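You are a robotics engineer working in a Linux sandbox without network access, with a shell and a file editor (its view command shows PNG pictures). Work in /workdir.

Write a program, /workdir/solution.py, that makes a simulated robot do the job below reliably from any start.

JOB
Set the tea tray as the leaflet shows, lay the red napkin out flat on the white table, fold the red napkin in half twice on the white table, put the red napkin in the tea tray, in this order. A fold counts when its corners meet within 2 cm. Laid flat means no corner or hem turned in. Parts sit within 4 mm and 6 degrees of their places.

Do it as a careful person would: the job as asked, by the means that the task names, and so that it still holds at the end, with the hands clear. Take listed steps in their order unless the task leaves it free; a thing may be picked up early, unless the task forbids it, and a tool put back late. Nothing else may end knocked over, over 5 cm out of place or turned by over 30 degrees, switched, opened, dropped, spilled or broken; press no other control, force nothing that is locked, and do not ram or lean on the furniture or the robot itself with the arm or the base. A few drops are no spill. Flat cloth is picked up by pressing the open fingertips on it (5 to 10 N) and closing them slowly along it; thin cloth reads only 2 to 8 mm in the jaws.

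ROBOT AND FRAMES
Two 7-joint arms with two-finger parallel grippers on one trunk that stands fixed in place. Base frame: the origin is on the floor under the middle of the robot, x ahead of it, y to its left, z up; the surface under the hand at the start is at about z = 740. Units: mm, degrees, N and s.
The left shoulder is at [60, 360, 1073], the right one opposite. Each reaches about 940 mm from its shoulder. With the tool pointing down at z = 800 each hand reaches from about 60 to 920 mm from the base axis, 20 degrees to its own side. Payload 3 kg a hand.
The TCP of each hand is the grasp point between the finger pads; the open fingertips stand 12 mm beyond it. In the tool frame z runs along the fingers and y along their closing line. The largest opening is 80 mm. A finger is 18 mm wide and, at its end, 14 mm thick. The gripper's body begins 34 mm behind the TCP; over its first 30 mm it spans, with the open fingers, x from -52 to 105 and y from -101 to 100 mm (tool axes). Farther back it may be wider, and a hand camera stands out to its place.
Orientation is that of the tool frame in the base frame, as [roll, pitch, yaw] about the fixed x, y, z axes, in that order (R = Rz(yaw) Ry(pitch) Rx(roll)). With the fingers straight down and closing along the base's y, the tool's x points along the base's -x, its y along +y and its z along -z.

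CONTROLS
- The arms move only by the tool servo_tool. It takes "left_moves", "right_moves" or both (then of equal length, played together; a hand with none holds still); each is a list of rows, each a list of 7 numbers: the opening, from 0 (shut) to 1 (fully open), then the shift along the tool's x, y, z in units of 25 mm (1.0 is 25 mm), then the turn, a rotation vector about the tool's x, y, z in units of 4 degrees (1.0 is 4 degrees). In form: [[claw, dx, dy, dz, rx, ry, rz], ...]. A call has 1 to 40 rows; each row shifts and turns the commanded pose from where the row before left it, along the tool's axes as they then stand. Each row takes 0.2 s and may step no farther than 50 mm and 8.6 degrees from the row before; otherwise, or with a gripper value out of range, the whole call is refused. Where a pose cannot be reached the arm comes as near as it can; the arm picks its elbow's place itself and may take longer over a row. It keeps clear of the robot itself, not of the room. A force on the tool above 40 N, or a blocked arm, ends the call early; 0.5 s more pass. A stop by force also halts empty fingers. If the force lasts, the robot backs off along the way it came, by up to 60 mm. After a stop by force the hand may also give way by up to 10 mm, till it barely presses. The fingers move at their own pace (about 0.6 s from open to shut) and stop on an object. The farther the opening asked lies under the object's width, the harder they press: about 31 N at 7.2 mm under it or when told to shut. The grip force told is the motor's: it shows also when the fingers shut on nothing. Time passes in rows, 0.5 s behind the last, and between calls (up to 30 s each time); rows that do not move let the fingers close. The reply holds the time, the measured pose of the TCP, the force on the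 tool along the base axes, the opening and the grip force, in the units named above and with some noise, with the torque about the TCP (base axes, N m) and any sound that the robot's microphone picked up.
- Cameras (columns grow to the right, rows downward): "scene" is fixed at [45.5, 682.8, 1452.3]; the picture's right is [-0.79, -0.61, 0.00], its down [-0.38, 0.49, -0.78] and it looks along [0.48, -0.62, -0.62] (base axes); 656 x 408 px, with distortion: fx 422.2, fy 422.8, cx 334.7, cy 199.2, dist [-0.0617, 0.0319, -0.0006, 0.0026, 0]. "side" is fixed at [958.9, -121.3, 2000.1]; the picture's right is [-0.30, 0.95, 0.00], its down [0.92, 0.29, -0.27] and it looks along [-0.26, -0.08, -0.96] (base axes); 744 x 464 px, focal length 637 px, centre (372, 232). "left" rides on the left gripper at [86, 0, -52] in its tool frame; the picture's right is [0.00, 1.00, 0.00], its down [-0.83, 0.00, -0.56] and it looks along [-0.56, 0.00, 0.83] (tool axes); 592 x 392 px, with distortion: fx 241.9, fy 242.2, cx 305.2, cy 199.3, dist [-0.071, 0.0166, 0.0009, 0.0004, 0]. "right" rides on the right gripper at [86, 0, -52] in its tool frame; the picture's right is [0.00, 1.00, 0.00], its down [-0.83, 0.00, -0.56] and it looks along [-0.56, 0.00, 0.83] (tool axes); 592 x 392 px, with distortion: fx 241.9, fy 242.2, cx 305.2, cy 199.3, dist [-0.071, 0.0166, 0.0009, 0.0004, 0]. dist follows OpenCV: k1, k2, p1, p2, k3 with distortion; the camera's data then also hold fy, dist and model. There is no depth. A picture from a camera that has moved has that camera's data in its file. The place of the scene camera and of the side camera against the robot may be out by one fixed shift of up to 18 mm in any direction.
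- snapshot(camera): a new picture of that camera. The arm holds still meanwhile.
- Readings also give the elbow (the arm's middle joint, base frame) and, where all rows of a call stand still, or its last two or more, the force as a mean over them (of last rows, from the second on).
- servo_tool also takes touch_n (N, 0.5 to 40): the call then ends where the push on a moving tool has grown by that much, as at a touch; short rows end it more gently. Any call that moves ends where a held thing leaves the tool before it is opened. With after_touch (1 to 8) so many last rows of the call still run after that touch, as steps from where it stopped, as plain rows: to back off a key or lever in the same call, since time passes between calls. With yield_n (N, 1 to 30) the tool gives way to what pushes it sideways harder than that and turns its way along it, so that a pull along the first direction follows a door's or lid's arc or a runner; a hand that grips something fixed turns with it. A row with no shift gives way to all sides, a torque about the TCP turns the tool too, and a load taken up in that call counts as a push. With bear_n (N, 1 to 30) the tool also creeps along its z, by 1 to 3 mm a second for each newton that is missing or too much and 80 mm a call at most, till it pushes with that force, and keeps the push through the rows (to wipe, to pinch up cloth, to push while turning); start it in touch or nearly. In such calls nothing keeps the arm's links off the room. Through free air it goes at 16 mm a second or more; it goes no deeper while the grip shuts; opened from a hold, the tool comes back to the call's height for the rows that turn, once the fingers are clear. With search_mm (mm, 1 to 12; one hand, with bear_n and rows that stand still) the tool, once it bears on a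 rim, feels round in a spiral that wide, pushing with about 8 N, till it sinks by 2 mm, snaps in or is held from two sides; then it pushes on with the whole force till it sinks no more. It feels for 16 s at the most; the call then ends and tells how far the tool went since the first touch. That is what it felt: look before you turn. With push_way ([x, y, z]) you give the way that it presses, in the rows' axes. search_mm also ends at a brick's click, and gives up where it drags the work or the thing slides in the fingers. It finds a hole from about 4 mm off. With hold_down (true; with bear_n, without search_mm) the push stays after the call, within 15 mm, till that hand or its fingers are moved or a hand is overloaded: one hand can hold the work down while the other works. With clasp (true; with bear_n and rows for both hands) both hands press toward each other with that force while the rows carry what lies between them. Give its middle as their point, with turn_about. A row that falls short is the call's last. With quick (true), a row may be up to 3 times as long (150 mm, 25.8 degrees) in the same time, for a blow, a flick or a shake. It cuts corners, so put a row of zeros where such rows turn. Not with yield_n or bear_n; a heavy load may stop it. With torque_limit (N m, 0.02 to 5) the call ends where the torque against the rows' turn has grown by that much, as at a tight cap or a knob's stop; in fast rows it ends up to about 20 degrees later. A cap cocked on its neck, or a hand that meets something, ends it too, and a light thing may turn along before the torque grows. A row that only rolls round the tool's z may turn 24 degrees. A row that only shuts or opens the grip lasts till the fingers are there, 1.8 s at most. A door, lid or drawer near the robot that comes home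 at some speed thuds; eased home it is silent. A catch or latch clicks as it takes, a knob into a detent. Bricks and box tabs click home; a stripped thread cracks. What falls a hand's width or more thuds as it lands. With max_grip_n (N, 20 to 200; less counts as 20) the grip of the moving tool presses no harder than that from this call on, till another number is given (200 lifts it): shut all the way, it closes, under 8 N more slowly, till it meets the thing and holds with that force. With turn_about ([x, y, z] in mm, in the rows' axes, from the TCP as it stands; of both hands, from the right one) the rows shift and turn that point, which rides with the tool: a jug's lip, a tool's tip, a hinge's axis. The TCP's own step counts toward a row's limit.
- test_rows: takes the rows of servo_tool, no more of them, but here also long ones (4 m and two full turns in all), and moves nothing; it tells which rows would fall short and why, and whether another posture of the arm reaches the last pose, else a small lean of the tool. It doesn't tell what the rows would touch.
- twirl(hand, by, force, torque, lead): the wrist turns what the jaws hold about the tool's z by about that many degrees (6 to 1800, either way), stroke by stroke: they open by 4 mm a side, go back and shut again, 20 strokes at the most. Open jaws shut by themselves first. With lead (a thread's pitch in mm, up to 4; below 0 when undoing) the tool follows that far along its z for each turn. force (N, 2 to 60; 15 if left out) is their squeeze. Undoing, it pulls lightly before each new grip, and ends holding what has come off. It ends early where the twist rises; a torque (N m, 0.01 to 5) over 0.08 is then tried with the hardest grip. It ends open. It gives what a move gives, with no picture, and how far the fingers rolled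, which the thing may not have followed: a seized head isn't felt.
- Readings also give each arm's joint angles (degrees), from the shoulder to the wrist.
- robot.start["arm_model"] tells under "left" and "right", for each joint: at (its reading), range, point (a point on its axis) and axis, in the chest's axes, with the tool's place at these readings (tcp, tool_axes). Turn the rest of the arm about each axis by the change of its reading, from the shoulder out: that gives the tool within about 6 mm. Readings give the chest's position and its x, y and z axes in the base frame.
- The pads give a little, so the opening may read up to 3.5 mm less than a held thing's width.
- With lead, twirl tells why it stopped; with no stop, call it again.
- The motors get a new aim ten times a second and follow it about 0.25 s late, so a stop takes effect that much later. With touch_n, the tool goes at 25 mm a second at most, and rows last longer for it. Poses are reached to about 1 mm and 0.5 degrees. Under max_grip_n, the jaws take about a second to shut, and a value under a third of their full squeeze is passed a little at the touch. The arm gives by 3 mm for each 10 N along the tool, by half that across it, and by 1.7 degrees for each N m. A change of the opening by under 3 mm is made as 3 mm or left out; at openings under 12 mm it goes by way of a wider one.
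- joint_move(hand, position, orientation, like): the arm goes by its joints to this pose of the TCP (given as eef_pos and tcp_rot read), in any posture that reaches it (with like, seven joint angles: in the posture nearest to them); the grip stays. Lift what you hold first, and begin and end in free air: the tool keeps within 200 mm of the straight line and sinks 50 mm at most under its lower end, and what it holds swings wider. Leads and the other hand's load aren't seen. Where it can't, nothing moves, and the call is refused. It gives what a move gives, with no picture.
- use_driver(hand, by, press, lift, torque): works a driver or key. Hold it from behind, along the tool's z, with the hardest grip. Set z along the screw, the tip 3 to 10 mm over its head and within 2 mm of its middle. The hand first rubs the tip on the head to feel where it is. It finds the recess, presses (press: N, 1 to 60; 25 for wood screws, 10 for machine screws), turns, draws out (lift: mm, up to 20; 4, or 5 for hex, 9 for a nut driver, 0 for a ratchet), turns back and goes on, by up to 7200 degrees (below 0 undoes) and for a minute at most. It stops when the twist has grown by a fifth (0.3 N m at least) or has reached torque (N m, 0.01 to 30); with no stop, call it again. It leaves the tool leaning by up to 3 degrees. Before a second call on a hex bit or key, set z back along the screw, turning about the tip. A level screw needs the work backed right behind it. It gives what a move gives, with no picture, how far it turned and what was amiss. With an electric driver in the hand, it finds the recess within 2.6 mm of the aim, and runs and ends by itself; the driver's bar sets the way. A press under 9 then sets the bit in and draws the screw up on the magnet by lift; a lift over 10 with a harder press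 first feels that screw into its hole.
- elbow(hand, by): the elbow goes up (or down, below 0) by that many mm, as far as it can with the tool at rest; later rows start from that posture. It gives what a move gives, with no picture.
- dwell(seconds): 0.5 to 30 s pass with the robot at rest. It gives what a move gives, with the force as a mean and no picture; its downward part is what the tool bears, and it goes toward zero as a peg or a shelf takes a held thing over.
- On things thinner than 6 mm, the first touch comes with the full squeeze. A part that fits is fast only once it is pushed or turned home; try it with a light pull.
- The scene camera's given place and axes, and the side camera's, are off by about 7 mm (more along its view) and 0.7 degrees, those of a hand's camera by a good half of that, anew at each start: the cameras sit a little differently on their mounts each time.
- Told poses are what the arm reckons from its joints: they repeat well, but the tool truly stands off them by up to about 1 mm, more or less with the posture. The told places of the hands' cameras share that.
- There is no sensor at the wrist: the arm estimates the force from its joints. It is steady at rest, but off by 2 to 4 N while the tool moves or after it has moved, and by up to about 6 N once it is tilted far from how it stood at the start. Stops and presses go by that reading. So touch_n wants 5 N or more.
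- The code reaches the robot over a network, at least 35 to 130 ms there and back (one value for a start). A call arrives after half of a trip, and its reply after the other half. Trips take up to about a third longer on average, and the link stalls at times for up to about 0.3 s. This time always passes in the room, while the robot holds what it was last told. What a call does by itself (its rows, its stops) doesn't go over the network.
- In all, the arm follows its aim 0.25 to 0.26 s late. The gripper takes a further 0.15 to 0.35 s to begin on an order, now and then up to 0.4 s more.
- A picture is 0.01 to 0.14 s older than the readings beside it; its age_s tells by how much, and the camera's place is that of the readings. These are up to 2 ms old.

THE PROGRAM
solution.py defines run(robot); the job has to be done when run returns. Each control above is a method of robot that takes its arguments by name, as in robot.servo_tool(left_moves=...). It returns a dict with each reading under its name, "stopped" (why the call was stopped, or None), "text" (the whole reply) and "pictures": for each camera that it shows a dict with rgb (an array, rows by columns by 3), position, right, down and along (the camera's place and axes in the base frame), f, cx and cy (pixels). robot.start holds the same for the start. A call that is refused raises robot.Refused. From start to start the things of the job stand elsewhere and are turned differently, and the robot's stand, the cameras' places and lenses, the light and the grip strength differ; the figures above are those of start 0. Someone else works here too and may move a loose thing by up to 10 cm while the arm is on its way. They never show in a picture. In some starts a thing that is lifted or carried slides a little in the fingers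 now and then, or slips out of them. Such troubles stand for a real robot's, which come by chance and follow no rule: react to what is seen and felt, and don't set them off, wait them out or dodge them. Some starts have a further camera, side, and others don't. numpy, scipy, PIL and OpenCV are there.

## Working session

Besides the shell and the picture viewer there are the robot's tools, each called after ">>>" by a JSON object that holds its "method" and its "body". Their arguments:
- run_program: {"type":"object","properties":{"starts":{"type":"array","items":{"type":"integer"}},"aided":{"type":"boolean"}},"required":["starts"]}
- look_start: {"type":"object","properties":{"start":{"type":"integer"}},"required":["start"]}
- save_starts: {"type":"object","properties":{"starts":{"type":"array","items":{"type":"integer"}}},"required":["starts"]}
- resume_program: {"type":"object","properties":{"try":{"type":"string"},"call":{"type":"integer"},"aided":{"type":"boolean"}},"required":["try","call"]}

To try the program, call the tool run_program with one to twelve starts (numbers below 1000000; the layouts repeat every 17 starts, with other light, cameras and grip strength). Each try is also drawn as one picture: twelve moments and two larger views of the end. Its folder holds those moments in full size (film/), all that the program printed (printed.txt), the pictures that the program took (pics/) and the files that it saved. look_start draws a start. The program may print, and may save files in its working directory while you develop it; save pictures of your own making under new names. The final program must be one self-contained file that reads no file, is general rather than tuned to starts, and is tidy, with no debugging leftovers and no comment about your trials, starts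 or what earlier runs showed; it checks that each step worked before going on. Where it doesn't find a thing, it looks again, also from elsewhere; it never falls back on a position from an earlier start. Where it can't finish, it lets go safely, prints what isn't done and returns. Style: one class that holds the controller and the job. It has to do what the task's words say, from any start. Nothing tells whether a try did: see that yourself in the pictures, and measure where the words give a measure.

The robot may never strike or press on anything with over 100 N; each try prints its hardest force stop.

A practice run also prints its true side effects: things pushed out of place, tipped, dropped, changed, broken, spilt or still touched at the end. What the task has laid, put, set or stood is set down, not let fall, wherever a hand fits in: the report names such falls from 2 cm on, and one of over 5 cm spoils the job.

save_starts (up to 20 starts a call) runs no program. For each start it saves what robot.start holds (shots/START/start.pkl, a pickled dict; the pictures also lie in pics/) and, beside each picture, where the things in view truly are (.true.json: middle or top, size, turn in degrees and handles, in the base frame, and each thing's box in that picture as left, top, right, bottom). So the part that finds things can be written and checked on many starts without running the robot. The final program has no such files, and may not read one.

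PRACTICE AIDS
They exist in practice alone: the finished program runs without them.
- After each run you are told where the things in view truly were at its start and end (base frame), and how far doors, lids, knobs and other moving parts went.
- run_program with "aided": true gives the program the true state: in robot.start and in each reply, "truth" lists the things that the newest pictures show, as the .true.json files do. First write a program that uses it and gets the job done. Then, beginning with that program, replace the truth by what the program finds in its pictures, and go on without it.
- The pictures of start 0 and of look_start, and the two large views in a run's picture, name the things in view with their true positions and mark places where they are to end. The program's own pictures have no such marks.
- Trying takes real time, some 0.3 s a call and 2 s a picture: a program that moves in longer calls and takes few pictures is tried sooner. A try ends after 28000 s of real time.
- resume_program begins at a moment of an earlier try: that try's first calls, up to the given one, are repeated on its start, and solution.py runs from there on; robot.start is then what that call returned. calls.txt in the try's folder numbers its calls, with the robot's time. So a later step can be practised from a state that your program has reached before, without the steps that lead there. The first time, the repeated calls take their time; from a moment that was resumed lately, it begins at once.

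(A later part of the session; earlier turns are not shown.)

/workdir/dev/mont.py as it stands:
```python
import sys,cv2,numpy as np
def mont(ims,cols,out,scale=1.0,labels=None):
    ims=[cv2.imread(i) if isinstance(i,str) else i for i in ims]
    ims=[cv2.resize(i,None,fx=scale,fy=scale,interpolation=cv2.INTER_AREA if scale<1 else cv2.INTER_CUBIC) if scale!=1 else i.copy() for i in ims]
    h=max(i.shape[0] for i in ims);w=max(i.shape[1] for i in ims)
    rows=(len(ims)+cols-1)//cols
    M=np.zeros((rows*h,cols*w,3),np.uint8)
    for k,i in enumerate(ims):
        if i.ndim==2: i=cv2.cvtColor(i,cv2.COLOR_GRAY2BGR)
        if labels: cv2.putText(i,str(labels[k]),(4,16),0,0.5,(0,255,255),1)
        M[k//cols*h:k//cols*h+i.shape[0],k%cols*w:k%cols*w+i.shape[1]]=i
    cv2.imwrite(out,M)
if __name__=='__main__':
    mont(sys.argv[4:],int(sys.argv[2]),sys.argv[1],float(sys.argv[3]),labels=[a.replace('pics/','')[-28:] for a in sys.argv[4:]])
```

```bash
cd /workdir; cat src/e_flat.py src/f_fold.py src/g_job.py
```

```text
    # ----------------------------------------------------- seeing the napkin

    def red_outline(self, view, around, z=TABLE + 1, reach=420.0):
        """Outline of the largest red patch on the plane at z, and whether all of it shows."""
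        box = (around[0] - reach, around[0] + reach, around[1] - reach, around[1] + reach)
        score = self.plan(view, view["warm"] - 0.8 * view["yellow"], box, z, 1.5)
        red = cv2.morphologyEx((score > 0.27).astype(np.uint8), cv2.MORPH_OPEN, np.ones((3, 3)))
        patches = cv2.findContours(red, cv2.RETR_EXTERNAL, cv2.CHAIN_APPROX_NONE)[0]
        patch = max(patches, key=cv2.contourArea, default=None)
        if patch is None or cv2.contourArea(patch) < 800:
            return None, False
        cells = patch[:, 0, ::-1]
        unseen = cv2.dilate(np.isnan(score).astype(np.uint8), np.ones((5, 5)), borderValue=1)
        return cells * 1.5 + [box[0], box[2]], not unseen[cells[:, 0], cells[:, 1]].any()

    def shape(self, outline):
        """The rectangle that hugs an outline best, and how far the outline falls back from it."""
        def gaps(yaw):
            local = outline @ axes(yaw).T
            return np.minimum(local - local.min(axis=0), local.max(axis=0) - local).min(axis=1)

        yaw = max(np.arange(-45, 45, 0.5), key=lambda a: np.exp(-gaps(a) / 5).sum())
        local = outline @ axes(yaw).T
        low, high = local.min(axis=0), local.max(axis=0)
        box = np.array([low, [low[0], high[1]], high, [high[0], low[1]]]) @ axes(yaw)
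        outward = np.array([[-1, -1], [-1, 1], [1, 1], [1, -1]])
        return {"outline": outline, "yaw": yaw, "centre": box.mean(axis=0), "size": high - low,
                "gaps": gaps(yaw), "area": cv2.contourArea(outline.astype(np.float32)),
                "corners": outline[np.argmax(local @ outward.T, axis=0)]}

    def see_napkin(self, hand, around):
        """Look at the napkin from above, from other places too until all of it shows."""
        for attempt in range(5):
            self.fly(hand, at(around - [25, 0], TABLE + 335 + 25 * attempt), tool(0, 10), 1.0)
            outline, whole = self.red_outline(self.look(hand), around)
            if whole:
                return self.shape(outline)
            if outline is None:
                around = around + [(-120, 0), (120, -200), (0, 400), (0, -200), (0, 0)][attempt]
            else:
                around = (outline.min(axis=0) + outline.max(axis=0)) / 2
        raise RuntimeError("the napkin cannot be found")

    # ------------------------------------------------------- laying it flat

    def work_spot(self):
        """Middle of the free part of the table beside the tray."""
        return np.array([self.near_edge + NAPKIN / 2 + 52,
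                         (self.tray[1] + TRAY_HALF[1] + self.left_edge) / 2])

    def slide(self, hand, start, goal, spin):
        """Rest the open fingertips on the napkin and slide it over the table."""
        self.fly(hand, at(start, TOUCH + 25), tool(-spin / 2), 0.8)
        self.go(hand, (at(start, TOUCH + 4), None, None), rest=0)
        count = int(max(3, np.linalg.norm(goal - start) / 12, abs(spin) / 4))
        self.go(hand, (None, None, None), (at(goal, self.position(hand)[2]), tool(spin / 2), None),
                least=[5, count], rest=1, bear_n=5)
        self.go(hand, (at(self.position(hand), TOUCH + 50), None, None), rest=0)

    def turned_in(self, napkin, round_number):
        """The place on the outline where the cloth is turned in most and the way out, or None."""
        outline, gaps = napkin["outline"], gaussian_filter1d(napkin["gaps"], 6, mode="wrap")
        lack = NAPKIN - napkin["size"]
        if gaps.max() > max(20, lack.max() / 2):
            i = int(gaps.argmax())
            along = unit(outline[(i + 20) % len(outline)] - outline[i - 20])
            out = np.array([along[1], -along[0]])
            return outline[i], out * np.sign(out @ (outline[i] - napkin["centre"]))
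        if lack.max() < 20:
            return None
        k = int(lack.argmax())
        out = axes(napkin["yaw"])[k] * (1 if round_number // 3 % 2 else -1)
        aside = np.array([out[1], -out[0]]) * (round_number % 3 - 1) * 100
        aim = napkin["centre"] + out * napkin["size"][k] / 2 + aside
        return outline[np.linalg.norm(outline - aim, axis=1).argmin()], out

    def brush(self, spot, out):
        """Roll a fold outward with the fingertips just above the table."""
        far = np.linalg.norm(spot - SHOULDER["left"]) > 740
        yaw = wrap(heading(out), 180, -20)
        pose = tool(yaw, -12 * np.sign(axes(yaw)[0] @ (spot - SHOULDER["left"])) if far else 0)
        height = TOUCH + (5.5 if far else 4.0)
        start, end = spot - out * 45, spot + out * 20
        self.fly("left", at(start, height + 25), pose, 0.4)
        self.go("left", (at(start, height), None, None), (at(end, height), None, None),
                (at(end + out * 8, height + 40), None, None), step=12, rest=0)

    def lay_flat(self, napkin):
        """Brush out whatever is turned in until the napkin is a full square on the work spot."""
        home = self.work_spot()
        for round_number in range(40):
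            fold = self.turned_in(napkin, round_number)
            goal = home - (fold[1] * 20 if fold else 0)
            off = np.linalg.norm(napkin["centre"] - goal)
            if off > (45 if fold else 15) or abs(napkin["yaw"]) > (12 if fold else 4):
                self.slide("left", napkin["centre"], goal, -napkin["yaw"])
            elif fold:
                self.brush(*fold)
            else:
                return napkin
            napkin = self.see_napkin("left", home)
        raise RuntimeError("the napkin does not lie flat")


    def pat(self, hand, napkin, corners):
        """Pat down those corners that are within reach, so that none stands up."""
        for corner in corners:
            spot = at(corner + unit(napkin["centre"] - corner) * 8, TABLE)
            for tilt in (0, 12, -12, 25):
                pose = tool(0, tilt)
                low = spot - pose[:, 2] * (TOUCH - TABLE) + [0, 0, abs(tilt) / 6 + 5 * (len(corners) == 1)]
                if self.strain(hand, low + [0, 0, 30], pose) == 0:
                    if self.fly(hand, low + [0, 0, 40], pose, 0.0):
                        self.go(hand, (low, None, None), (low + [0, 0, 40], None, None), step=10, rest=0)
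                    break

    # --------------------------------------------------------------- folding

    def first_fold(self, napkin):
        """Pinch the middles of two opposite hems, lift, and lay the two halves down together."""
        along, across = axes(napkin["yaw"])
        near_right, near_left, far_left, far_right = napkin["corners"]
        grips = {"left": (near_left + far_left) / 2 - across * 20,
                 "right": (near_right + far_right) / 2 + across * 20}
        poses = {"left": tool(napkin["yaw"] - 90), "right": tool(napkin["yaw"] + 90)}

        def both(*points, claw=None, **options):
            return self.move({hand: [(at(grips[hand] + along * shift, TOUCH + height), poses[hand], claw)
                                     for shift, height in points] for hand in HANDS}, **options)

        for hand in HANDS:
            self.fly(hand, at(grips[hand], TOUCH + 35), poses[hand], 0.5)
        both((0, 7.5), rest=0)
        self.move({hand: [(None, None, None), (None, None, 0.0)] for hand in HANDS},
                  least=[7, 6], rest=3, bear_n=7)
        both((0, 5), (0, 5), (0, 35), least=[1, 2, 4], rest=0)
        hang, ahead = NAPKIN / 2 - 15, max(0.0, 520 - napkin["centre"][0])
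        if both((0, 60), (0, hang + 50), (35 + ahead, hang + 50), (35 + ahead, hang + 25), step=20):
            both((ahead + 20, hang), (ahead - 25, 0.72 * hang), (ahead - 0.8 * hang, 25),
                 (ahead - hang, 8), step=15)
        self.move({hand: [(None, None, 0.4), (None, None, None),
                          (self.position(hand) + [0, 0, 70], None, None)] for hand in HANDS},
                  least=[1, 2, 4], rest=0)

    def pad_pose(self, tip, way, lean, yaw, width=0.0):
        """Pose with the rear fingertip at tip and the hand leaning toward the level direction way."""
        leaning = turn(np.cross([0, 0, 1], at(way, 0)), lean)
        return tip + leaning @ at(way * width / 2, TOUCH - TABLE), leaning @ tool(yaw), width / 80

    def hang_over_edge(self, napkin, hand, y):
        """Give the napkin a quarter turn and slide it till its near end is past the table's edge."""
        depth = napkin["size"][1]
        spot = np.array([self.near_edge + depth / 2 + 20, max(y, napkin["centre"][1])])
        self.slide(hand, napkin["centre"], spot, 90 - napkin["yaw"])
        for attempt in range(4):
            napkin = self.see_napkin(hand, spot)
            goal = np.array([self.near_edge - OVERHANG + (napkin["centre"] - self.end_of(napkin, -1))[0], y])
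            if np.all(np.abs(napkin["centre"] - goal) < [4, 15]) and abs(napkin["yaw"]) < 2.5:
                return napkin
            self.slide(hand, napkin["centre"], goal, -napkin["yaw"])
            spot = goal
        raise RuntimeError("the napkin does not slide to the table's edge")

    def end_of(self, napkin, sign):
        """Middle of the napkin's far (sign 1) or near (sign -1) end."""
        along, across = frame = axes(napkin["yaw"])
        local = (napkin["outline"] - napkin["centre"]) @ frame.T * [sign, 1]
        hem = local[(local[:, 0] > 0) & (np.abs(local[:, 1]) < 30), 0]
        sides = local[np.abs(local[:, 0] - np.median(hem) + 25) < 15, 1]
        return napkin["centre"] + along * sign * np.median(hem) + across * (sides.min() + sides.max()) / 2

    def scoop(self, hand, end):
        """Raise the overhanging end with one pad and shut on its faces; gives the fingertips' place."""
        ahead, yaw, lean, wide = np.array([1.0, 0.0]), 90 if hand == "right" else -90, -20, 76.0
        hinge, depth = self.near_edge + 9, turn("y", lean) @ [0, 0, 15]
        arc = [np.array([hinge - (hinge - end[0]) * np.cos(angle) + min(4, 2 + 4 * angle), end[1],
                         TABLE + 1 + (hinge - end[0]) * np.sin(angle)]) - depth
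               for angle in np.radians(np.linspace(0, 55, 7))]

        def pose(tip, width=wide):
            return self.pad_pose(tip, ahead, lean, yaw, width)

        if not self.fly(hand, *pose(arc[0] + [-20, 0, 45]), clear=TABLE + 130):
            raise RuntimeError("the table's edge is out of reach")
        self.go(hand, pose(arc[0] + [-20, 0, -1]), pose(arc[0] + [-9, 0, -1]), step=12, rest=0)
        self.go(hand, *map(pose, arc), step=6, rest=1)
        widths, rise = np.linspace(wide, 0, 11), np.array([6.0, 0, 8])
        self.go(hand, *[pose(arc[-1] + rise * i / 12, widths[max(0, i - 2)])[:2] + (widths[min(i, 10)] / 80,)
                        for i in range(1, 13)], step=6)
        return arc[-1] + rise

    def let_down(self, hand, tip, way, yaw):
        """Open the front finger away from the held hem, so that it sinks flat, and rise."""
        self.go(hand, (None, None, 0.2), (None, None, None),
                self.pad_pose(tip + [0, 0, 10], way, 12, yaw, 56),
                self.pad_pose(tip + [0, 0, 70], way, 0, yaw, 56), least=[1, 3, 4, 3], rest=0)

    def second_fold(self, hand, strip):
        """Take the strip's near end at the table's edge and carry it over onto the far end.

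        The strip is first drawn taut. Where its far end then lies tells how deep the hem is in the jaws.
        """
        ahead, yaw, along = np.array([1.0, 0.0]), 90 if hand == "right" else -90, axes(strip["yaw"])[0]
        near, far = self.end_of(strip, -1), self.end_of(strip, 1)
        start = self.scoop(hand, near) - at(along * 16, 0)
        self.go(hand, self.pad_pose(start, ahead, -20, yaw), step=4)

        def arch(goal, shares):
            return [self.pad_pose(start + (at(goal, TABLE + 14) - start) * t * (1 + 0.15 * np.sin(np.pi * t))
                                  + [0, 0, 70 * np.sin(np.pi * t)], ahead, 36 * t - 20, yaw) for t in shares]

        self.go(hand, *arch(far - along * 45, np.linspace(0, 0.6, 9)[1:]), step=20)
        outline = self.red_outline(self.look(hand), far)[0]
        local = np.empty((0, 2)) if outline is None else (outline - far) @ axes(strip["yaw"]).T
        hem = local[(np.abs(local[:, 0] + 18) < 28) & (np.abs(local[:, 1]) < 30), 0]
        drawn = -np.median(hem) if len(hem) > 20 else 20.0
        depth = drawn - (near - start[:2]) @ along
        self.dbg = (drawn, depth, len(hem))
        goal = far - along * (drawn + depth + 4)
        self.go(hand, *arch(goal, np.linspace(0.6, 1, 8)[1:]), step=20)
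        self.dbg += (goal,)
        self.let_down(hand, at(goal, TABLE + 14), ahead, yaw)

    def carry_to_tray(self, square):
        """Take all four layers at the table's edge and lay the napkin down on the tray's free part."""
        way, hang = np.array([0.0, 1.0]), NAPKIN / 2 - 20
        start = self.scoop("right", self.end_of(square, -1))
        goal = at(self.tray[:2] + [0, 48 + NAPKIN / 4 - 22], TRAY_FLOOR + 14)
        self.go("right", self.pad_pose(start + [30, 0, 70], np.array([1.0, 0.0]), -10, 90),
                self.pad_pose(at(start + [60, 0, 0], TABLE + hang + 45), way, 0, 90),
                self.pad_pose(goal + [0, -hang - 25, hang + 25], way, 0, 0), step=15)
        self.go("right", *[self.pad_pose(goal + [0, -back * hang, up * hang], way, lean, 0)
                           for back, up, lean in ((1.1, 0.9, 0), (0.8, 0.65, 4), (0.2, 0.13, 10), (0, 0, 12))],
                step=12)
        self.let_down("right", goal, way, 0)

    # --------------------------------------------------------------- the job

    def set_tray(self):
        for name in PARTS:
            self.set_part(name)
        self.park("right")

    def survey_left(self):
        """Set the left camera true and measure the free part of the table with it."""
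        view = self.look_from("left", (-90, 400), 335, 0, 15)
        self.calibrate("left", [((-60, 185), 200, 45, 20), ((-40, 190), 170, 90, 20),
                                ((-80, 120), 250, 105, 22)])
        self.left_edge = self.find_edge("left", view, (-100, 300), (0, 1))
        self.near_edge = self.find_edge("left", view, (-160, 350), (-1, 0))
```

```bash
cd /workdir; cat dev/e24.py dev/e21.py dev/nap_dev.py dev/hook.py
```

```text
def run(robot):
    s=Dev(Spy(robot)); s.restore('035_start9/state_162','035_start7/state_167'); k=counter()
    hand='left' if s.tray[0]>700 else 'right'; y=s.position(hand)[1]
    H,pull,t1=[(60,12,-25),(70,12,-20),(50,12,-25)][k%3]
    strip=TeaJob.see_napkin(s,hand,np.array([s.near_edge+140,y]))
    C0=np.array(s.robot.T['red napkin']['own_corners']); o=np.argsort(C0[:,0])[::-1]; C0=C0[o]
    ahead, yaw, (along,across) = np.array([1.0, 0.0]), 90 if hand == "right" else -90, axes(strip["yaw"])
    near, far = s.end_of(strip, -1), s.end_of(strip, 1)
    start = s.scoop(hand, near) - at(along * pull, 0)
    s.go(hand, s.pad_pose(start, ahead, -20, yaw), step=4)
    def tip(goal,t): return at(start[:2]+(goal-start[:2])*t, np.interp(t,[0,.2,.65,1],[start[2],TABLE+H,TABLE+H,TABLE+24]))
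    def arch(goal, shares): return [s.pad_pose(tip(goal,t), ahead, np.interp(t,[0,.15,.7,1],[-20,t1,t1,-14]), yaw) for t in shares]
    def rel(p):
        s.robot.snapshot(camera=hand); C=np.array(s.robot.T['red napkin']['own_corners'])[o]; return C, ' '.join('(%d,%d,%d)'%(c[0]-p[0],c[1]-c0[1],c[2]-p[2]) for c,c0 in zip(C[2:],C0[2:]))+' far %.0f'%(C-C0)[:2,0].mean()
    g=far-along*45
    s.go(hand, *arch(g, np.linspace(0, 0.24, 5)[1:]), step=20); C,b=rel(tip(g,.24))
    s.go(hand, *arch(g, np.linspace(0.24, .6, 6)[1:]), step=20); C,mid=rel(tip(g,.6)); drawn=(C0-C)[:2,0].mean()-2.5; depth = drawn - (near - start[:2]) @ along
    goal = far - along * (drawn + depth + 4)
    s.go(hand, *arch(goal, np.linspace(0.6, 1, 8)[1:]), step=20)
    C,a=rel(tip(goal,1)); s.go(hand,s.pad_pose(at(goal,TABLE+16),ahead,20,yaw),least=6); C,end=rel(at(goal,TABLE+16)); log('T',H,pull,t1,'depth %.0f'%depth,'|',b,'|',mid,'|',a,'|',end)
    s.let_down(hand, at(goal, TABLE + 14), ahead, yaw); s.see_napkin(hand,strip['centre']+[70,0])
def run(robot):
    s=Dev(Spy(robot))
    try:
        s.survey(); s.note('survey'); s.set_tray(); s.note('set'); s.survey_left(); s.note('left')
        n=s.lay_flat(s.see_napkin('left',s.work_spot())); s.press_corners(n); s.note('flat'); n=s.see_napkin('left',s.work_spot())
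        s.first_fold(n); s.park('right'); s.note('fold1'); n=s.see_napkin('left',s.work_spot())
        y=s.tray[1]+285; hand='right' if np.linalg.norm([s.near_edge+297,y]-SHOULDER['right'])<760 else 'left'
        if hand=='left': y=max(y,110)
        else: s.park('left')
        n=s.hang_over_edge(n,hand,y); s.note('edge '+hand)
        s.second_fold(hand,n); n=s.see_napkin(hand,n['centre']+[70,0]); s.note('fold2')
        n=s.hang_over_edge(n,hand,y); s.park('left'); s.note('edge')
        s.carry_to_tray(n); n=s.see_napkin('right',s.tray[:2]+[-20,48]); s.park('right')
    except RuntimeError as e: log('S FAILED',e)
class Dev(TeaJob):
    def aided(s): return bool(s.robot.T)
    def see_napkin(s,hand,around):
        n=super().see_napkin(hand,around); s.short(n); return n
    def short(s,n):
        x=''
        if 'red napkin' in s.robot.T:
            t=s.robot.T['red napkin']; C=np.array(t['own_corners']); x=str(C[1,:2].astype(int))+' '.join('(%d,%d,%d)'%tuple(c) for c in (C-[*C[1,:2],740]))+f" top {t['top_z']} max {np.linalg.norm(C[:,None]-C,axis=2).max():.0f}"
        log('N',f"c{np.round(n['centre']-s.tray[:2])} yaw {n['yaw']} size {n['size'].round()} gap {n['gaps'].max():.0f} area {n['area']/310**2:.2f} |",x)
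    def tf(s,name):
        t=s.robot.T.get(name); return np.array(t['centre'][:2]+[t['foot_top_z'][0]],float) if t else np.full(3,np.nan)
    def hover(s,name):
        p=super().hover(name); log('P hover',name,s.feet[name],'err',s.feet[name]-s.tf(name),p,'clear %.0f'%s.clearance(name,s.feet[name]+[0,0,PARTS[name]['grip']],tool(*p))); return p
    def take(s,name,p):
        r=super().take(name,p)
        if not r: log('P TAKE FAILED',name)
        return r
    def carry(s,name,*a):
        r=super().carry(name,*a)
        if not r: log('P CARRY FAILED',name)
        return r
    def set_aside(s,name,t): log('P ASIDE',name); return super().set_aside(name,t)
    def second_fold(s,hand,strip):
        s.C=[]; s.keep(); super().second_fold(hand,strip); s.keep(); log('F2 drawn %.1f depth %.1f n %d'%s.dbg[:3],'goal',s.dbg[3],'ends',s.end_of(strip,-1),s.end_of(strip,1))
    def keep(s):
        if s.aided(): log('C',np.array(s.robot.T['red napkin']['own_corners'],int).tolist())
    def search_part(s,name): log('P SEARCH',name); return super().search_part(name)
    def lower(s,name,foot):
        r=super().lower(name,foot); s.low=r; return r
    def sits(s,name,view):
        foot,share=s.fit_part(view,name,s.seat(name)); r=super().sits(name,view); t=s.robot.T.get('tea tray')
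        log('P sits',name,r,'low %.1f'%s.low,'off',(foot-s.seat(name))[:2],'share %.2f'%share,*(('true',s.tf(name)-[t['centre'][0]+PARTS[name]['ring'],t['centre'][1]-129,740+PARTS[name]['seat']],s.robot.T[name]['tilt']) if t and name in s.robot.T else ())); return r
    def note(s,tag):
        t=s.robot.T.get('tea tray')
        log('S',tag,s.robot.n,'tray',s.tray,t and t['centre'],'edges',np.array([s.near_edge or np.nan,s.left_edge or np.nan,s.wall])-s.tray[[0,1,1]],'mount',s.mount['right'],s.mount['left'])
        pickle.dump({k:v for k,v in s.__dict__.items() if k not in('robot','state')},open(f'state_{s.robot.n}.pk','wb'))
    def restore(s,*paths):
        s.robot.snapshot(camera='scene'); t=np.array(s.robot.T["white table_top"]["top"][:2])-[50,93]
        D=min((pickle.load(open('/workdir/runs/'+p+'.pk','rb')) for p in paths),key=lambda d:np.linalg.norm(d['tray'][:2]-t))
        s.__dict__.update(D); s.claw={h:min(1,s.opening(h)/80) for h in HANDS}
    def now(s,tag,cam='scene'):
        s.robot.snapshot(camera=cam); t=s.robot.T['red napkin']; C=np.array(t['own_corners']); log('C',tag,C.astype(int).tolist(),t['top_z'],'max %.0f'%np.linalg.norm(C[:,None]-C,axis=2).max()); return C
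def counter():
    import os
    for i in range(1000):
        try: os.close(os.open(f'/workdir/dev/cnt/{i}',os.O_CREAT|os.O_EXCL)); return i
        except FileExistsError: pass

import pickle, time
LOG=open('log.txt','w')
def log(*a):
    LOG.write(' '.join(str(np.round(x,1).tolist()) if isinstance(x,(np.ndarray,np.floating)) else str(x) for x in a)+'\n'); LOG.flush()
GLASS={(531,30):0,(505,-33):1,(459,-109):2,(481,-27):3,(372,-89):4,(466,-47):5,(416,10):6,(322,116):7,(434,-35):8,(511,-114):9,(419,82):10,(480,73):11,(501,-24):12,(483,23):13,(481,67):14,(387,93):15,(406,2):16}
class Spy:
    def __init__(s,r): s.r=r; s.start=r.start; s.Refused=r.Refused; s.T={}; s.pics=[]; s.last=r.start; s.note(r.start); s.n=0; s.tag=''
    def note(s,r):
        for x in r.get('truth') or []: s.T[x['name']+('_top' if 'top' in x else '')]=x
    def __getattr__(s,k):
        def call(**kw):
            r=getattr(s.r,k)(**kw); s.n+=1
            import sys; f=sys._getframe(1); chain=[]
            while f and len(chain)<5: chain.append(f.f_code.co_name); f=f.f_back
            chain=[c for c in chain if c not in('move','go','look','fly','run','<module>','_run_code')]
            if k=='snapshot':
                s.note(r); s.pics.append((kw['camera'],'/'.join(chain)+s.tag,r,{a:b for a,b in s.last.items() if a!='pictures'}))
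                with open('log.pks','ab') as o: pickle.dump(s.pics[-1],o)
                log(f'  #{s.n} snap',kw['camera'],len(s.pics)-1,'/'.join(chain))
            elif k=='servo_tool':
                s.last=r
                for h in('left','right'):
                    if h+'_moves' in kw: log(f"  #{s.n} [{r['clock']:.0f}] {'/'.join(chain[:2])} {h} n={len(kw[h+'_moves'])} {r[h+'_eef_pos']} {r[h+'_tcp_rot']} F {r[h+'_contact_force']} open {r[h+'_opening']}",'STOP '+r['stopped'][:110] if r['stopped'] else '')
                ex=[l[:200] for l in r['text'].split('\n') if not l.startswith(('left_','right_','left joints','right joints','clock','chest','head','stop'))]
                if ex: log('     TEXT',ex)
            elif k in('joint_move','elbow'):
                s.last=r; h=kw['hand']; log(f"  #{s.n} [{r['clock']:.0f}] {k} {'/'.join(chain[:2])} {h} {r[h+'_eef_pos']} {r[h+'_tcp_rot']} J {r[h+'_joint angles']}",'STOP '+r['stopped'][:110] if r['stopped'] else '')
            return r
        return call
```

```bash
cd /workdir; cat src/c_tray.py src/d_parts.py
```

```text
    def edges(self, view, tint, points, outward, reach):
        """Near each point of an outline, where a tint falls off most sharply toward the outside.

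        Gives the pixels, the directions across and the sharpness, which is 0 out of sight.
        """
        uv = self.project(view, points)
        along = unit(self.project(view, points + np.cross([0, 0, 1], outward)) - uv)
        across = along[:, ::-1] * [-1, 1]
        steps = np.arange(-reach - 3, reach + 3.01, 0.25)
        spots = (uv[:, None] + steps[:, None] * across[:, None]).astype(np.float32)
        image = view["rgb"] @ np.float32(tint)
        values = sum(cv2.remap(image, spots + np.float32(k * along[:, None]), None, cv2.INTER_LINEAR)
                     for k in (-1, 0, 1)) / 3
        fall = -4 * gaussian_filter1d(values, 3, axis=1, order=1)
        rows, best = np.arange(len(uv)), 12 + fall[:, 12:-12].argmax(axis=1)
        before, peak, after = (fall[rows, best + k] for k in (-1, 0, 1))
        offset = steps[best] + np.clip((before - after) / (before - 2 * peak + after - 1e-9) / 8, -0.2, 0.2)
        found = self.in_sight(view, uv) & (peak >= before) & (peak >= after)
        return uv + offset[:, None] * across, across, peak * found

    # ------------------------------------------------ the tray and the table

    def on_tray(self, offset):
        return self.tray[:2] + np.asarray(offset, float) @ axes(self.tray[2])

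    def spot_tray(self, view):
        """Rough place and turn of the tray: a wooden oblong with a rim of something else, or None."""
        wood = (view["warm"] > 0.12) & (view["yellow"] > 0.8 * view["warm"] - 0.03) & (view["yellow"] < 0.9)
        seen = np.nan_to_num(self.plan(view, wood * 2.0 - 1, TABLE_BOX, TRAY_RIM, 4.0))
        cells = np.stack(np.meshgrid(*[np.arange(-260, 261, 4.0)] * 2, indexing="ij"), axis=-1)
        best, place = 0.9, None
        for yaw in range(-30, 31, 3):
            out = (np.abs(cells @ axes(yaw).T) - TRAY_HALF).max(axis=-1)
            inner, border = (out < 0) & (out > -40), (out > 0) & (out < 24)
            score = cv2.filter2D(seen, -1, np.float32(inner / inner.sum() - border / border.sum()),
                                 borderType=cv2.BORDER_CONSTANT)
            if score.max() > best:
                cell = np.array(np.unravel_index(score.argmax(), score.shape))
                best, place = score.max(), np.append(cell * 4.0 + TABLE_BOX[::2], yaw)
        return place

    def tray_rim(self, tray):
        """Points on the outside of the tray's rim, and the outward direction at each."""
        points, outward = [], []
        for k, sign in ((0, 1), (0, -1), (1, 1), (1, -1)):
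            for shift in np.arange(18 - TRAY_HALF[1 - k], TRAY_HALF[1 - k] - 17, 8.0):
                points.append(np.roll([sign * TRAY_HALF[k], shift], k))
                outward.append(np.roll([sign, 0.0], k))
        points, outward = np.array(points) @ axes(tray[2]) + tray[:2], np.array(outward) @ axes(tray[2])
        return np.insert(points, 2, TRAY_RIM, axis=1), np.insert(outward, 2, 0, axis=1)

    def fit_tray(self, views, move_tray=True, move_camera=False):
        """Fit the tray's place, the camera's mount, or both, to the rim; True if the rim fits."""
        hand = views[0]["hand"]
        start = np.concatenate([self.tray, self.mount[hand]])
        play = np.concatenate([np.full(3, 100 if move_tray else 1e-3),
                               np.repeat([3, 0.4], 3) if move_camera else np.full(6, 1e-3)])
        fit = start
        for reach in (14, 6, 3, 2):
            points, outward = self.tray_rim(fit[:3])
            found = []
            for view in views:
                pixels, across, sharpness = self.edges(view, (1, 0, -1), points, outward, reach)
                inside = np.sum((view["place"] - points) * outward, axis=1) < 0
                found.append((view, pixels, across, (sharpness > 0.025) & inside))

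            def misses(values):
                rim = self.tray_rim(values[:3])[0]
                return np.concatenate([
                    np.sum((self.project(view, rim, values[3:]) - pixels) * across, axis=1)[good]
                    for view, pixels, across, good in found] + [0.3 * (values - start) / play])

            fit = least_squares(misses, fit, loss="cauchy", f_scale=reach / 6).x
            self.mount[hand] = fit[3:]
        if np.sum(np.abs(misses(fit)[:-9]) < 0.7) < 40 * len(views):
            self.mount[hand] = start[3:]
            return False
        self.tray = fit[:3]
        return True

    def table_edge(self, view, inside, way):
        """Coordinate of the table's edge that lies from the point inside along an axis, or None."""
        way = np.array(way, float)
        aside = np.linspace(-150, 150, 31)[:, None] * np.abs(way[::-1])
        steps = np.arange(0, 400, 0.5)
        points = np.insert(inside + aside[:, None] + steps[:, None] * way, 2, TABLE, axis=2)
        light = self.sample(view, view["rgb"].min(axis=2), points)
        drop = np.median(np.nan_to_num(-gaussian_filter1d(light, 3, axis=1, order=1)), axis=0)
        return (inside + way * steps[drop.argmax()]) @ np.abs(way) if drop.max() > 0.008 else None
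    def look_from(self, hand, offset, height, yaw, tilt):
        """A picture from a place over the tray."""
        self.fly(hand, at(self.on_tray(offset), TABLE + height), tool(yaw, tilt), 1.0, clear=TABLE + 150)
        return self.look(hand)

    def follow_tray(self, view):
        """Take the tray's place from a view if it has moved; False if the tray does not show."""
        before = self.tray
        if before is None or not self.fit_tray([view]):
            self.tray = self.spot_tray(view)
            if self.tray is None or not self.fit_tray([view]):
                self.tray = before
                return False
        if before is not None and np.all(np.abs(self.tray - before) < [1.5, 1.5, 0.5]):
            self.tray = before
        return True

    def find_tray(self):
        """Look over the table from high up until the tray shows."""
        for x, y, yaw in ((560, -200, 0), (620, -320, 0), (480, -100, 0), (600, 0, -20), (500, -400, 20)):
            self.fly("right", np.array([x, y, TABLE + 360]), tool(yaw, 22), 1.0, clear=TABLE + 200)
            if self.follow_tray(self.look("right")):
                return
        raise RuntimeError("the tray cannot be found")

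    def calibrate(self, hand, poses):
        """Set a hand's camera true on the tray's rim; gives the views that were taken for it."""
        for attempt in range(3):
            views = [self.look_from(hand, *pose) for pose in poses]
            if self.fit_tray(views, move_tray=hand == "right", move_camera=True):
                return views
            self.park(hand)
            self.find_tray()
            self.park("right")
        raise RuntimeError("the tray's rim does not show clearly")

    def find_edge(self, hand, view, offset, way):
        """The table's edge, from a place beside the tray outward; looks closer if it does not show."""
        for step in range(4):
            edge = self.table_edge(view, self.on_tray(offset), way)
            if edge is not None:
                return edge
            view = self.look_from(hand, np.array(offset) + np.array(way) * 60 * step, 280, 0, 20)
        raise RuntimeError("the table's edge cannot be found")

    def survey(self):
        """Find the tray, the table's edges and the parts."""
        self.park("left")
        self.find_tray()
        views = self.calibrate("right", [((-20, -100), 170, -60, 15), ((-10, -70), 180, 0, 25),
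                                         ((-10, -60), 180, 90, 20), ((-130, -140), 240, 0, 20),
                                         ((-130, 120), 240, 0, 20)])
        self.wall = self.find_edge("right", views[3], (0, -230), (0, -1))
        self.near_edge = self.find_edge("right", views[4], (-160, 120), (-1, 0))
        self.note_parts(views[3:])


    # ------------------------------------------------------ seeing the parts

    def silhouette(self, view, name, foot):
        """Points on the outline of an upright part, from its foot, and the outward direction at each."""
        radii, heights = np.array(PARTS[name]["profile"], float).T
        levels = np.union1d(heights, np.arange(0, heights[-1], 4.0))
        radii = np.interp(levels, heights, radii)
        angles = np.radians(np.arange(0, 360, 4.0))
        outward = np.tile(np.stack([np.cos(angles), np.sin(angles), 0 * angles], axis=1), (len(levels), 1))
        points = outward * np.repeat(radii, len(angles))[:, None]
        points[:, 2] = np.repeat(levels, len(angles))
        rays = self.camera(view)[0] - foot - points
        passing = points[:, None, :2] + (rays[:, :2] / rays[:, 2:])[:, None] * (levels - points[:, 2:])[..., None]
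        free = (np.linalg.norm(passing, axis=2) - radii).min(axis=1) > -0.1
        points, outward = points[free], outward[free]
        apart = np.unique(np.round(self.project(view, points + foot) / 2), axis=0, return_index=True)[1]
        return points[apart], outward[apart]

    def likeness(self, view, name):
        """How well each pixel matches a part's colour: 1 fully, 0 not, -1 like a rival part."""
        warm, yellow = view["warm"], view["yellow"]
        blue = np.clip((-warm - yellow - 0.1) / 0.2, 0, 1)
        ochre = np.clip((yellow - 1.8 * warm) / 0.1, 0, 1) * (warm > 0.06) * (yellow > 0.2)
        if name == "tea glass":
            return np.clip((yellow - warm - 0.05) / 0.12, 0, 1) * (warm < 0.08) * (yellow > 0)
        if name == "tea infuser":
            grey = (np.abs(warm) < 0.15) & (np.abs(yellow - 0.1) < 0.25)
            light = view["rgb"].mean(axis=2)
            return np.clip((0.6 - light) / 0.35, 0, 1) * grey - np.maximum(blue, ochre) * (light > 0.2)
        return ochre if name == "milk jug" else blue

    def ground(self, point):
        """Height of the surface at a place, or None off the table's open part."""
        local = axes(self.tray[2]) @ (point[:2] - self.tray[:2])
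        if point[0] < self.near_edge or local[0] > TRAY_HALF[0] + 10 or point[1] < self.wall:
            return None
        return TRAY_FLOOR if np.all(np.abs(local) < TRAY_HALF) else TABLE

    def spot_part(self, view, name, around, reach):
        """Scores and feet of the places within reach at which the part's colour fills its outline best."""
        colour, (top_radius, height) = np.float32(self.likeness(view, name)), PARTS[name]["profile"][-1]
        for other, foot in self.feet.items():
            if other != name and (foot - view["place"]) @ view["axes"][2] > 80:
                outline = self.project(view, foot + self.silhouette(view, other, foot)[0])
                cv2.fillConvexPoly(colour, cv2.convexHull(np.int32(outline.round())), 0.0)
        shifts = np.stack(np.meshgrid(*[np.arange(-18, 19, 3.0)] * 2, [0.0]), axis=-1).reshape(-1, 1, 3)
        span = np.arange(-39 * (reach // 39), reach + 1, 39.0)
        spots = []
        for place in np.stack(np.meshgrid(around[0] + span, around[1] + span), axis=-1).reshape(-1, 2):
            if self.ground(place) is None:
                continue
            cell = at(place, self.ground(place))
            if np.sum(self.sample(view, colour, cell + 2 * shifts + [0, 0, height / 2]) > 0.5) < 3:
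                continue
            points, outward = self.silhouette(view, name, cell)
            wall, beside, mouth = (
                self.sample(view, colour, cell + shifts + offsets)
                for offsets in (points - 1.7 * outward, points + 3.5 * outward,
                                outward * top_radius * 0.6 + [0, 0, height]))
            wall, mouth = np.nan_to_num(wall).mean(axis=1), np.nan_to_num(mouth, nan=0.3).mean(axis=1)
            score = wall - 0.6 * mouth if name in ("sugar pot", "milk jug") else (wall + mouth) / 2
            score = score - np.nan_to_num(beside, nan=0.2).clip(0, 1).mean(axis=1)
            spots.append((score.max(), cell + shifts[score.argmax(), 0]))
        return sorted(spots, key=lambda spot: -spot[0])[:3]

    def fit_part(self, view, name, foot):
        """Fit an upright part's outline to the picture; gives its foot and the share that fits."""
        fit = np.append(foot[:2], 0.0)
        for reach in (6, 3, 2):
            points, outward = self.silhouette(view, name, at(fit, foot[2]))
            pixels, across, sharpness = self.edges(
                view, PARTS[name]["tint"], at(fit, foot[2]) + points, outward, reach)
            weight = np.clip(sharpness / 0.03, 0, 1)

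            def misses(values):
                uv = self.project(view, at(values, foot[2]) + points + values[2] * outward)
                return np.append(np.sum((uv - pixels) * across, axis=1) * weight, 1.5 * values[2])

            fit = least_squares(misses, fit, loss="cauchy", f_scale=reach / 4).x
        fitting = (np.abs(misses(fit)[:-1]) < weight) & (weight > 0.3)
        shown = self.in_sight(view, pixels).sum()
        return at(fit, foot[2]), fitting.sum() / max(shown, 0.7 * len(points))

    def find_part(self, views, name, around, reach):
        """The foot of a part that stands upright within reach of a place, or None."""
        best, found = 0.17, None
        for view in views:
            for score, foot in self.spot_part(view, name, around, reach):
                if score > best:
                    foot, share = self.fit_part(view, name, foot)
                    if share > 0.35 and score * share > best:
                        best, found = score * share, foot
        return found
```

```bash
cd /workdir; cat src/d_set.py; cat dev/pk.py; ls runs | tail -20
```

```text
    def note_parts(self, views, near_only=False):
        """Note where the loose parts stand in these views; gives the names of those that show."""
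        shown = []
        for name in ("milk jug", "sugar pot", "sugar pot lid", "tea glass", "tea infuser"):
            if name not in self.done and (name in self.feet or not near_only):
                around, reach = (self.feet[name], 160) if near_only else (self.tray, 520)
                foot = self.find_part(views, name, around, reach)
                if foot is not None:
                    self.feet[name] = foot
                    shown.append(name)
        return shown

    def search_part(self, name):
        """Look over the table from several places until a part shows."""
        self.feet.pop(name, None)
        for offset in ((-130, -140), (-130, 120), (-190, -260), (-190, 0), (-130, 260), (0, -130), (0, 100)):
            if name in self.note_parts([self.look_from("right", offset, 240, 0, 20)]):
                return
        raise RuntimeError(f"the {name} cannot be found standing")

    # ------------------------------------------------------ setting the tray

    def seat(self, name):
        """Where a part's foot belongs."""
        return at(self.on_tray([PARTS[name]["ring"], RING_ROW]), TABLE + PARTS[name]["seat"])

    def clearance(self, name, position, orientation):
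        """Least distance from the open right hand to the wall and to the parts other than this one."""
        angles = np.radians(np.arange(0, 360, 20))
        circle = np.stack([np.cos(angles), np.sin(angles), 0 * angles], axis=1)
        points = [[position[0] + x, self.wall, position[2] + 60] for x in range(-150, 151, 15)]
        for other, foot in self.feet.items():
            if other != name:
                points += [p for radius, z in PARTS[other]["profile"] for p in foot + circle * radius + [0, 0, z]]
        local = ((np.array(points) - position) @ orientation)[:, None]
        outside = np.maximum(HAND_BOXES[:, 0] - local, local - HAND_BOXES[:, 1])
        return (np.linalg.norm(outside.clip(0), axis=2) + outside.max(axis=2).clip(max=0)).min()

    def grip_angles(self, name):
        """The yaw and tilt at which the hand reaches a part and has room round it."""
        usual, position = PARTS[name]["tilt"], self.feet[name] + [0, 0, PARTS[name]["grip"]]

        def worth(angles):
            pose = tool(*angles)
            strain = max(self.strain("right", position + [0, 0, up], pose) for up in (0, 60))
            return (min(self.clearance(name, position, pose), 14) - strain / 2
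                    - abs(angles[0]) / 20 - (angles[1] != usual) * (6 + angles[1] / 5))

        return max(((yaw, tilt) for yaw in range(-120, 121, 15) for tilt in (usual, 14, 25)), key=worth)

    def hover(self, name):
        """Bring the open hand over a part, looking and following until it stands right below."""
        part = PARTS[name]
        for attempt in range(7):
            if name not in self.feet:
                self.search_part(name)
            foot, angles = self.feet[name], self.grip_angles(name)
            self.fly("right", foot + [0, 0, max(part["profile"][-1][1] + 45, 105)], tool(*angles),
                     min(1.0, (part["width"] + 30) / 80), clear=TABLE + 150)
            if name not in self.note_parts([self.look("right")], near_only=True):
                del self.feet[name]
            elif np.linalg.norm(self.feet[name] - foot) < 12:
                return angles
        raise RuntimeError(f"the {name} does not show clearly")

    def holds(self, name):
        return abs(self.opening("right") - PARTS[name]["width"] + 1) < 6

    def release(self, name):
        """Open the right hand and lift it clear of the parts."""
        self.held = None
        self.go("right", (None, None, min(1.0, (PARTS[name]["width"] + 24) / 80)), (None, None, None),
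                (at(self.position("right"), TABLE + 160), None, None), least=[2, 2, 4], step=30)

    def take(self, name, pose):
        """Grip the part that stands below the hand; True if the jaws hold it."""
        grip = self.feet[name] + [0, 0, PARTS[name]["grip"]]
        above = self.feet[name] + [0, 0, PARTS[name]["profile"][-1][1] + 20]
        if (self.go("right", (at(grip, self.position("right")[2]), None, None), (above, pose, None), rest=0)
                and self.go("right", (grip, pose, None), step=5, touch_n=8)
                and self.reached("right", grip, pose)):
            self.go("right", (None, None, 0.0), rest=1)
            self.held = name
        return self.held is not None and self.holds(name)

    def way_round(self, name, start, goal):
        """A place to pass on the way so that a part carried low keeps off the others, or None."""
        others = np.array([foot[:2] for other, foot in self.feet.items() if other != name]).reshape(-1, 2)
        room = np.minimum(80, np.linalg.norm(others - np.array([start, goal])[:, None], axis=2).min(axis=0) - 1)
        share = np.linspace(0, 1, 40)[:, None]
        places = [(start + goal) / 2] + [self.on_tray((x, y)) for x in range(-200, 61, 20)
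                                         for y in range(-320, 301, 20)]
        for via in sorted(places, key=lambda p: np.linalg.norm(p - start) + np.linalg.norm(p - goal)):
            path = np.concatenate([start + share * (via - start), via + share * (goal - via)])
            if np.all(np.linalg.norm(path[:, None] - others, axis=2) > room):
                return via
        return None

    def carry(self, name, goal, pose):
        """Carry the held part low over the table to a place; True if it is still in the hand."""
        start, height = self.position("right")[:2], CARRY + PARTS[name]["grip"]
        via = self.way_round(name, start, goal)
        if via is None:
            via, height = (start + goal) / 2, height + 80
        self.go("right", (at(start, height), None, None), step=12, rest=0)
        if self.holds(name):
            self.go("right", (at(via, height), pose, None), (at(goal, height), None, None), step=18)
        return self.holds(name)

    def lower(self, name, foot):
        """Lower the held part until it rests; gives how far it stays above the foot's height."""
        rest = foot + [0, 0, PARTS[name]["grip"]]
        self.go("right", (rest - [0, 0, 4], None, None), step=4, touch_n=6)
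        self.feet[name] = foot
        return self.position("right")[2] - rest[2]

    def put_in(self, name):
        """Bring the held part in from the side and lower it at its place; True if it went down."""
        part = PARTS[name]
        pose, entry = tool(self.tray[2], part["tilt"]), TABLE + part["entry"] + part["grip"]
        beside = self.on_tray([part["ring"] - 20, RING_ROW + 95])
        if not self.carry(name, beside, pose):
            return False
        self.follow_tray(self.look("right"))
        way = [(at(beside, entry), None, None), (at(self.seat(name), entry), pose, None)]
        if self.go("right", *way, step=15) and self.holds(name) and self.lower(name, self.seat(name)) < 12:
            return self.holds(name)
        self.go("right", (at(self.position("right"), entry), None, None), way[0], step=15)
        return False

    def set_aside(self, name, tilt):
        """Stand the held part on a free place of the tray, where it can be gripped anew."""
        def room(place):
            return min([np.linalg.norm(foot - place) for other, foot in self.feet.items() if other != name] + [150])

        place = max((at(self.on_tray((x, y)), TRAY_FLOOR) for y in (20, 70, 120) for x in (-30, 30, -80)), key=room)
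        if self.carry(name, place[:2], tool(0, tilt)):
            self.lower(name, place)

    def sits(self, name, view):
        """Whether a view shows a part at its place."""
        foot, share = self.fit_part(view, name, self.seat(name))
        return share > 0.3 and np.linalg.norm(foot - self.seat(name)) < 3.5

    def set_part(self, name):
        """Take a part to its place, again and again until it is seen to sit there."""
        for attempt in range(6):
            yaw, tilt = self.hover(name)
            placed = self.take(name, tool(yaw, tilt)) and tilt == PARTS[name]["tilt"] and self.put_in(name)
            if not placed and self.held and self.holds(name):
                self.set_aside(name, tilt)
            self.release(name)
            if placed:
                view = self.look("right")
                self.follow_tray(view)
                if self.sits(name, view):
                    self.done.append(name)
                    return
        raise RuntimeError(f"the {name} does not sit in its place")

import sys,pickle,glob,cv2,numpy as np
sys.path.insert(0,'/workdir/dev')
from mont import mont
def load(a):
    r,s=a.split('_'); f=open(glob.glob(f'/workdir/runs/{int(r):03d}_*start{s}/log.pks')[0],'rb'); L=[]
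    while 1:
        try: L.append(pickle.load(f))
        except EOFError: return L
if __name__=='__main__':
    # pk.py run_start[,..] cols scale  sel(cam or tag substring or index list) [crop x0,x1,y0,y1]
    ims=[];lab=[]
    for a in sys.argv[1].split(','):
        L=load(a); sel=sys.argv[4]
        if sel[0].isdigit() or sel[0]=='-': ids=[i%len(L) for p in sel.split(',') for i in (range(*map(int,p.split(':'))) if ':' in p else [int(p)])]
        else: ids=[i for i,x in enumerate(L) if sel in x[0]+' '+x[1]]
        for i in ids:
            c,t,r,l=L[i]; im=r['pictures'][c]['rgb'][:,:,::-1].copy()
            if len(sys.argv)>5: x0,x1,y0,y1=map(int,sys.argv[5].split(',')); im=im[y0:y1,x0:x1].copy()
            im=np.clip(im*(220/np.percentile(im,99)),0,255).astype(np.uint8)
            ims.append(im); lab.append(f'{a.split("_")[1]}:{i} {t[-22:]}')
    mont(ims,int(sys.argv[2]),'/workdir/v/a.png',float(sys.argv[3]),lab); print(len(ims))
031_start0
032_start7
033_start7
034_start7
034_start9
035_start7
035_start9
036_start9
037_start9
038_start9
039_start9
040_start9
041_start9
042_start9
043_start9
044_start9
045_start9
046_start9
047_start9
048_start9
```

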